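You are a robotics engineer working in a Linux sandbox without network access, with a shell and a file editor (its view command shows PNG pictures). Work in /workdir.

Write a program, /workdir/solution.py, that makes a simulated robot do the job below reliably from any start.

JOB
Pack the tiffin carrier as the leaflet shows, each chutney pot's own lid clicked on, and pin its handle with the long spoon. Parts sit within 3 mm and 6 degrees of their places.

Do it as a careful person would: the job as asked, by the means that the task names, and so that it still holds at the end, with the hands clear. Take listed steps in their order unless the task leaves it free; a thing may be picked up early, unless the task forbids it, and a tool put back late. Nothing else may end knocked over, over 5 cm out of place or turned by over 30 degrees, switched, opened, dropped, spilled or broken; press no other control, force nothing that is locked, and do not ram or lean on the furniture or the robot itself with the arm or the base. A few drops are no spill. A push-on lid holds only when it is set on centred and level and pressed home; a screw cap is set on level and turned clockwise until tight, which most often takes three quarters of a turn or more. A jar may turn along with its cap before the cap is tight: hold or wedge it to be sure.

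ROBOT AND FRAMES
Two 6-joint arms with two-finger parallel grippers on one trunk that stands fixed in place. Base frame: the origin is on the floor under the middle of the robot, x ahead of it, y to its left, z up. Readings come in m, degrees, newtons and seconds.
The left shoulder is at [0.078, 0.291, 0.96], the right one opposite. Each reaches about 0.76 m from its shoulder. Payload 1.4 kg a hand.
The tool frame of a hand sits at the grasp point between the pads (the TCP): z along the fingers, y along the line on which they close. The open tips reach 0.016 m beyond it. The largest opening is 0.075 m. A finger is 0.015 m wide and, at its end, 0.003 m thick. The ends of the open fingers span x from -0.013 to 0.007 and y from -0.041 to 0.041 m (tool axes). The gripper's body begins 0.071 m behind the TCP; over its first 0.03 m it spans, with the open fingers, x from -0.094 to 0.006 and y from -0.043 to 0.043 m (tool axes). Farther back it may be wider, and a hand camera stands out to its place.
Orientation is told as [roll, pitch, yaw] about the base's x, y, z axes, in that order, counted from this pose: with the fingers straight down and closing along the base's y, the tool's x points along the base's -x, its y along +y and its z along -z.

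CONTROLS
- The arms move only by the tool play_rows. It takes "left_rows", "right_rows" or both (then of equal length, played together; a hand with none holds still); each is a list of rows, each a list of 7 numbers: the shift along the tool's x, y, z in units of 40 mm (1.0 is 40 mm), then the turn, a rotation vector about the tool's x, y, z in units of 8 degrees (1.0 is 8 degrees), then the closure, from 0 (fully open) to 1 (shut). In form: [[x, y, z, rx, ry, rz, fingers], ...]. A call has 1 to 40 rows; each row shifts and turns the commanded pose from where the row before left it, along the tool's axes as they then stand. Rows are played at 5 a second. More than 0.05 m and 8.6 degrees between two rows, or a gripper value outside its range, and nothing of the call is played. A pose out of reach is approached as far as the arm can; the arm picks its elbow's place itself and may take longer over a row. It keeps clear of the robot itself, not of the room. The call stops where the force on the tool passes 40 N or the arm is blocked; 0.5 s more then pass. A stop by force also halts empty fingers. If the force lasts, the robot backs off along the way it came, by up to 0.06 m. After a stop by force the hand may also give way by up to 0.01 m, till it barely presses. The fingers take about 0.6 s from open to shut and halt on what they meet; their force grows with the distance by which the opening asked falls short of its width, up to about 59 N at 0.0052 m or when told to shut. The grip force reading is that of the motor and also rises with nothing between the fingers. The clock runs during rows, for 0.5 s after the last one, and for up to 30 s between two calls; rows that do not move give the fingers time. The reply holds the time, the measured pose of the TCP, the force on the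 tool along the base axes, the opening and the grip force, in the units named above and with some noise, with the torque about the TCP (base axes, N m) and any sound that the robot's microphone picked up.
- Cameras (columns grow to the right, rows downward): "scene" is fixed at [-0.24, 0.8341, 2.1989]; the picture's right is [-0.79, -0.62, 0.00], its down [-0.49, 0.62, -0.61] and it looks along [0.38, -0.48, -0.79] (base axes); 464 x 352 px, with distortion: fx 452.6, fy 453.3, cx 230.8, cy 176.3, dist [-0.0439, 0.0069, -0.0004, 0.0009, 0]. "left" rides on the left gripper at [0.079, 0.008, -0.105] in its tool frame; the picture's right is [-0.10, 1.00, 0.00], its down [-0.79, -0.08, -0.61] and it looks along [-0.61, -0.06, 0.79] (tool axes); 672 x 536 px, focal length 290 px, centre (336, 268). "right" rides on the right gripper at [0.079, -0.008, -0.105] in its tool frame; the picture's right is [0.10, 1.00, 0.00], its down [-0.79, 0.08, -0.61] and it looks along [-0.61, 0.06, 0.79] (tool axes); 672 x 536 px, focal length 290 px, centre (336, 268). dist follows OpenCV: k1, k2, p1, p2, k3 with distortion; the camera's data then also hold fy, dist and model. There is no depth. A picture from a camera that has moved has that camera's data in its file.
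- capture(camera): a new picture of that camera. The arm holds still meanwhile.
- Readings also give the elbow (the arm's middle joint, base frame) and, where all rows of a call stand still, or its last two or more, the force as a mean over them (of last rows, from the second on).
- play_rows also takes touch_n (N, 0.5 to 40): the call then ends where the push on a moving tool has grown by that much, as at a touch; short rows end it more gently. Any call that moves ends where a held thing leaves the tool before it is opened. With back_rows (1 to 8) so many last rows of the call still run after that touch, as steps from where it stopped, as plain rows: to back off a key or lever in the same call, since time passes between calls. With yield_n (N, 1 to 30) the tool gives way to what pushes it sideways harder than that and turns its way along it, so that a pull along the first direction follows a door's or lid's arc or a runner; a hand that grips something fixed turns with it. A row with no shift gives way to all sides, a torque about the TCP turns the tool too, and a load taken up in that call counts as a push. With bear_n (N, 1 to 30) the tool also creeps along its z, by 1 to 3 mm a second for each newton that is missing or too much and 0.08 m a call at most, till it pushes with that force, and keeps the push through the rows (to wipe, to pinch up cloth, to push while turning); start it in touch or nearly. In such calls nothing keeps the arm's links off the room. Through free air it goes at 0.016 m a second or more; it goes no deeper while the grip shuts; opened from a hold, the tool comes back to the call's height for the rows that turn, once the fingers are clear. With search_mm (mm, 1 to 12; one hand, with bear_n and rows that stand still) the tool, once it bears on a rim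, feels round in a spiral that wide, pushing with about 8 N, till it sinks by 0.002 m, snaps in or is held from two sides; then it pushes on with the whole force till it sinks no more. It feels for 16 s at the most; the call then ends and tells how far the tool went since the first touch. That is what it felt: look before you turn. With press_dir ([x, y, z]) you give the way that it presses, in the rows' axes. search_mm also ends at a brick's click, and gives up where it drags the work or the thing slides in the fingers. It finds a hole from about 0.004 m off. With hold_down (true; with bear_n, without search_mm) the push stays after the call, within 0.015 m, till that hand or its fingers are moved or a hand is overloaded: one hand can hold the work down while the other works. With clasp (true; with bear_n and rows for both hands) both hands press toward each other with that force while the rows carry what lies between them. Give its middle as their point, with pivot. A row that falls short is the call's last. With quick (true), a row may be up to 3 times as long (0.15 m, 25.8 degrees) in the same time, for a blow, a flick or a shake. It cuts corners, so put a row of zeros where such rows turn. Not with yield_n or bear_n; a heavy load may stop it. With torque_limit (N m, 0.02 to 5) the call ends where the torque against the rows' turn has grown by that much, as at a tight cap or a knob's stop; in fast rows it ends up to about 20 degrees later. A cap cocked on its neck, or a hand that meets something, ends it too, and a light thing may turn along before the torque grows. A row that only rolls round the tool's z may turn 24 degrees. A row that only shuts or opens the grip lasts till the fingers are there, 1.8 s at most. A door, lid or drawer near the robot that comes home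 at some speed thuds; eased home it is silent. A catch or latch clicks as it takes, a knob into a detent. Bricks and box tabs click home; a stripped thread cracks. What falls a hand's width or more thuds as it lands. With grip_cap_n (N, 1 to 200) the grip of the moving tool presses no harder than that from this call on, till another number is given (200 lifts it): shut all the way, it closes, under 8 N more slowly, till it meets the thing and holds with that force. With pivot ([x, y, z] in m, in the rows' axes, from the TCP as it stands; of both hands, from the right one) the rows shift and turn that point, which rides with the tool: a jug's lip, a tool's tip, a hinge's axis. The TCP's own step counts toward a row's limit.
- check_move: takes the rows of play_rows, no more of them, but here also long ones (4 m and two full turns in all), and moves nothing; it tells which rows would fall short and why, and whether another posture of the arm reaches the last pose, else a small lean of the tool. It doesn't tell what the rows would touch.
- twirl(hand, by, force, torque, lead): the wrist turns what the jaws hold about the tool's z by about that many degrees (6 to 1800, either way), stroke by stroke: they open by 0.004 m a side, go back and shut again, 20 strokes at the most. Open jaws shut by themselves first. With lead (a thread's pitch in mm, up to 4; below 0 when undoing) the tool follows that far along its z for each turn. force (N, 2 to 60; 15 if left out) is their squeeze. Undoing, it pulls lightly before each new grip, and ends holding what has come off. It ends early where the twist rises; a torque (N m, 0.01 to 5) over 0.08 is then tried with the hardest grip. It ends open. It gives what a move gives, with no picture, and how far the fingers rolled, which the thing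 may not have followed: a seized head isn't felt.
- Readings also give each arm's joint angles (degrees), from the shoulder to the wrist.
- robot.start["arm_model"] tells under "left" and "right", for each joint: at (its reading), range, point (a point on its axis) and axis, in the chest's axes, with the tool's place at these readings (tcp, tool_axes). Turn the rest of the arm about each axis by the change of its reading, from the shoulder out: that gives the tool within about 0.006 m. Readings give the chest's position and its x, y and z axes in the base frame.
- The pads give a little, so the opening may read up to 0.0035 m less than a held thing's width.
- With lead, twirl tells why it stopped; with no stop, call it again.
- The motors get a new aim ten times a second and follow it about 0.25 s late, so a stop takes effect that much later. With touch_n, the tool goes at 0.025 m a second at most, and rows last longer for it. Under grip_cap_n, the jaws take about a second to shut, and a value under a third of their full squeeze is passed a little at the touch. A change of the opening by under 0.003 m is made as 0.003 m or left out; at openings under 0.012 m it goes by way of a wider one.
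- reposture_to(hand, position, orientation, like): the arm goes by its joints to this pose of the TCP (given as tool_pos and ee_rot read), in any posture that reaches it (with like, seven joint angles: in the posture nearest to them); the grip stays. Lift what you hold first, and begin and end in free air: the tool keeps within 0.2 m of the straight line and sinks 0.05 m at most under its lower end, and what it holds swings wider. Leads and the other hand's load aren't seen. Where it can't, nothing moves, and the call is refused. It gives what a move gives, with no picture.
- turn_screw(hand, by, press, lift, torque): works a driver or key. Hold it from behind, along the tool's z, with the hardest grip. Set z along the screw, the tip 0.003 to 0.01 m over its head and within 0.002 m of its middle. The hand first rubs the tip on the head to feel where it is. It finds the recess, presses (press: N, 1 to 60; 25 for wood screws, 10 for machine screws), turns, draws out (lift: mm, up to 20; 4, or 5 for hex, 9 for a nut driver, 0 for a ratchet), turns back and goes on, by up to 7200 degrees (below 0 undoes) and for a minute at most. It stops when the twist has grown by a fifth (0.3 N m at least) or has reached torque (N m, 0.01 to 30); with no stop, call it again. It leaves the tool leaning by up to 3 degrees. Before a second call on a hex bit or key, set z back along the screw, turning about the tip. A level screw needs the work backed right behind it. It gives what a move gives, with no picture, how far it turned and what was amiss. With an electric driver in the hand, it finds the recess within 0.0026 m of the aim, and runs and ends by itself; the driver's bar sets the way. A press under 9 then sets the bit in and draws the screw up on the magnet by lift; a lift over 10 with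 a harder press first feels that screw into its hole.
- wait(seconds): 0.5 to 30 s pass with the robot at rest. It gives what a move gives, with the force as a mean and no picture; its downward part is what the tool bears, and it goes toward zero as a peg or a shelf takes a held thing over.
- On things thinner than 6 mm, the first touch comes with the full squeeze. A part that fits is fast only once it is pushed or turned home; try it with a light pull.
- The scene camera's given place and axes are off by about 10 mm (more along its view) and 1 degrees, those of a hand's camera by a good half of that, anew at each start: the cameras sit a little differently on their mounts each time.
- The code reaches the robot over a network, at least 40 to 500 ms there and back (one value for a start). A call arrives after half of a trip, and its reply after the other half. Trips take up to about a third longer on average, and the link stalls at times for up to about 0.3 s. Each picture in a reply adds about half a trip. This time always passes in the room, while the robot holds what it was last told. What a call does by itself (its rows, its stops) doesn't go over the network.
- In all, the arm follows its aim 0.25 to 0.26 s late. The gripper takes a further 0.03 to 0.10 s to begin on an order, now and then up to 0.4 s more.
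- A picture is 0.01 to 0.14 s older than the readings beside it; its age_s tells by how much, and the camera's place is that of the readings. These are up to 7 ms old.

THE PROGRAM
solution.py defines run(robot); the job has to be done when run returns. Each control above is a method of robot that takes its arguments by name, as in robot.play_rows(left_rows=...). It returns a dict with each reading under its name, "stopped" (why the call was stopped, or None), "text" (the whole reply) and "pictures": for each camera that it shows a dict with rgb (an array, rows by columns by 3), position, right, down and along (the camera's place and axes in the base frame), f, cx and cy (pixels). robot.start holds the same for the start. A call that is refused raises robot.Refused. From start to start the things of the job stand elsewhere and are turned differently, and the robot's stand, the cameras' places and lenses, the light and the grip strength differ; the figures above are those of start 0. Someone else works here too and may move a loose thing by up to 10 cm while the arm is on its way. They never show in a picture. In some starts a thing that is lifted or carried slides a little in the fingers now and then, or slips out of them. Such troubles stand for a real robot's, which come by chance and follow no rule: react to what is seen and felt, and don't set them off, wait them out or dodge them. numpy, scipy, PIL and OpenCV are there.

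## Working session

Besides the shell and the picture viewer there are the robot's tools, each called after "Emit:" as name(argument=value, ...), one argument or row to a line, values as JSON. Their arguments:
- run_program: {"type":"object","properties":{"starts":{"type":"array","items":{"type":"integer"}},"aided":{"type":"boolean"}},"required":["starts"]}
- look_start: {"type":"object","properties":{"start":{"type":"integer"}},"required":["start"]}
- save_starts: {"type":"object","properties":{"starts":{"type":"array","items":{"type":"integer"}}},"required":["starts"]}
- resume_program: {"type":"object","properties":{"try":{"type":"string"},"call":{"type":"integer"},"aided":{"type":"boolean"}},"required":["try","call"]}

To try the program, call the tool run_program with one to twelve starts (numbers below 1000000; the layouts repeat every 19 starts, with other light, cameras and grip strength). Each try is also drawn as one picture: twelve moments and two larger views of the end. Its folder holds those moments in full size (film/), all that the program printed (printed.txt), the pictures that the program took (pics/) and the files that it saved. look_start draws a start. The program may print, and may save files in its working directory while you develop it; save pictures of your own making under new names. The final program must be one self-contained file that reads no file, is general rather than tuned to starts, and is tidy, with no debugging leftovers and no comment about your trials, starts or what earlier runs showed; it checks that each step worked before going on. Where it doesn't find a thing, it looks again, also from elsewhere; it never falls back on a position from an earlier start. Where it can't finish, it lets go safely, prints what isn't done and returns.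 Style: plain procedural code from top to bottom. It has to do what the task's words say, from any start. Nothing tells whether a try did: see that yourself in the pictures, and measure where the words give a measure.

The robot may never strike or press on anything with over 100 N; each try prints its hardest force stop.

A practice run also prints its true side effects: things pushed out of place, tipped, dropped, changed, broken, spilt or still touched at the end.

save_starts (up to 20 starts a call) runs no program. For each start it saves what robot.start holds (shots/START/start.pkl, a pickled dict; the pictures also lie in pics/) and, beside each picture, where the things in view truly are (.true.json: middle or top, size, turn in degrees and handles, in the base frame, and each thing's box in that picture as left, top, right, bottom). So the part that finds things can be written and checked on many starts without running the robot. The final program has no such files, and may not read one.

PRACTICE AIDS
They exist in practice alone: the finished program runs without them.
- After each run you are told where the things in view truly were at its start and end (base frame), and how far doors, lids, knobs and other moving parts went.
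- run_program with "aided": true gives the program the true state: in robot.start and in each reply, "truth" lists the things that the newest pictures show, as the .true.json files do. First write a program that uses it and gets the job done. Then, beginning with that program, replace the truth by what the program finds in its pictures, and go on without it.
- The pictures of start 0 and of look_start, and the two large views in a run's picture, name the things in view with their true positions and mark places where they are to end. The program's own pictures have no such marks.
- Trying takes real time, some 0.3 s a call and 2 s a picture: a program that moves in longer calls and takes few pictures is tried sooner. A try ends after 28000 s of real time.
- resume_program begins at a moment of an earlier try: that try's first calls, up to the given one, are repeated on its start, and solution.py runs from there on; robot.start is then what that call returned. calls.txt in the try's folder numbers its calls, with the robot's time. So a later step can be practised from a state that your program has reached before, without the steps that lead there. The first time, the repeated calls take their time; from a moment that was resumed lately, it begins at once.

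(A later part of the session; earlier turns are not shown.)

```bash
cd /workdir/dev; for r in 024 026 027; do python3 sm.py $r; done 2>&1 | python3 -c "
import sys,re,numpy as np
w=[];A=[]
for l in sys.stdin:
    if l.startswith('##'): n=l.split()[1]
    if l.startswith('  err'):
        e=[(float(b),a) for a,b in re.findall(r'(\w+):([\d.]+)',l)]; w.append((*max(e),n)); A+=[x for x,_ in e if x<10]
print(sorted(w)[::-1][:10]); print(len(w),len(A),np.percentile(A,[50,90,99]))"; sed -n 1,8p ../solution.py; grep -n '#' ../solution.py | cut -c1-150 | grep -v '# -----'
```

```text
[(2.6, 'thid', '027_start97'), (2.2, 'thva', '024_start71'), (2.2, 'han', '027_start95'), (2.2, 'fiid', '024_start48'), (2.1, 'spo', '026_start88'), (2.1, 'repo', '026_start85'), (2.1, 'foid', '026_start94'), (2.0, 'han', '026_start86'), (2.0, 'grpo', '027_start102'), (1.9, 'thid', '026_start89')]
36 538 [1.  1.6 2.1]
"""Packs the tiffin carrier as its leaflet shows and pins the handle with the long spoon.

Lengths are in mm and angles in degrees; a pose is a 4 x 4 matrix. One Kalman filter holds the errors of
both arms and their cameras together with the poses of all things. It is fed by fitting each thing's
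outline to the edges in the hand cameras' pictures.
"""
from contextlib import contextmanager

199:SIZES = dict(carrier=(68, 6, 173), tier=(68, 0, 46), lid=(68, 0, 27), handle=(17, 64, 66), spoon=(8, 102, 15),  # radius, half length, height
223:PITCH, FLOOR = 41, 3.7  # of the stacked pans
224:BOWL = (87.3, 0, 12)  # in the spoon's frame
1055:PLACES = {  # the leaflet's steps in their order: what a thing goes on, and where
1073:# The fingers open by up to "gape" more than a thing's width, touch it at "point" and reach past that by "depth".
1074:# "turns" leave a thing alike. It comes from "entry" or else from above, goes to its place against "axis", and is lined
1075:# up at each of the distances "stops" but the last, where it is let go at one of the "slopes". The other hand watches
1076:# that from "views": a distance along the axis and a viewpoint. A "packed" thing is nearly in place and is gripped again
1077:# only to be shifted a little. A long thing that has rolled over is righted by its "end": the place along it, the tool's
1078:# tilt and the width there.
1155:    if name == "handle":  # leaning far over its base strip, a finger would meet that
```

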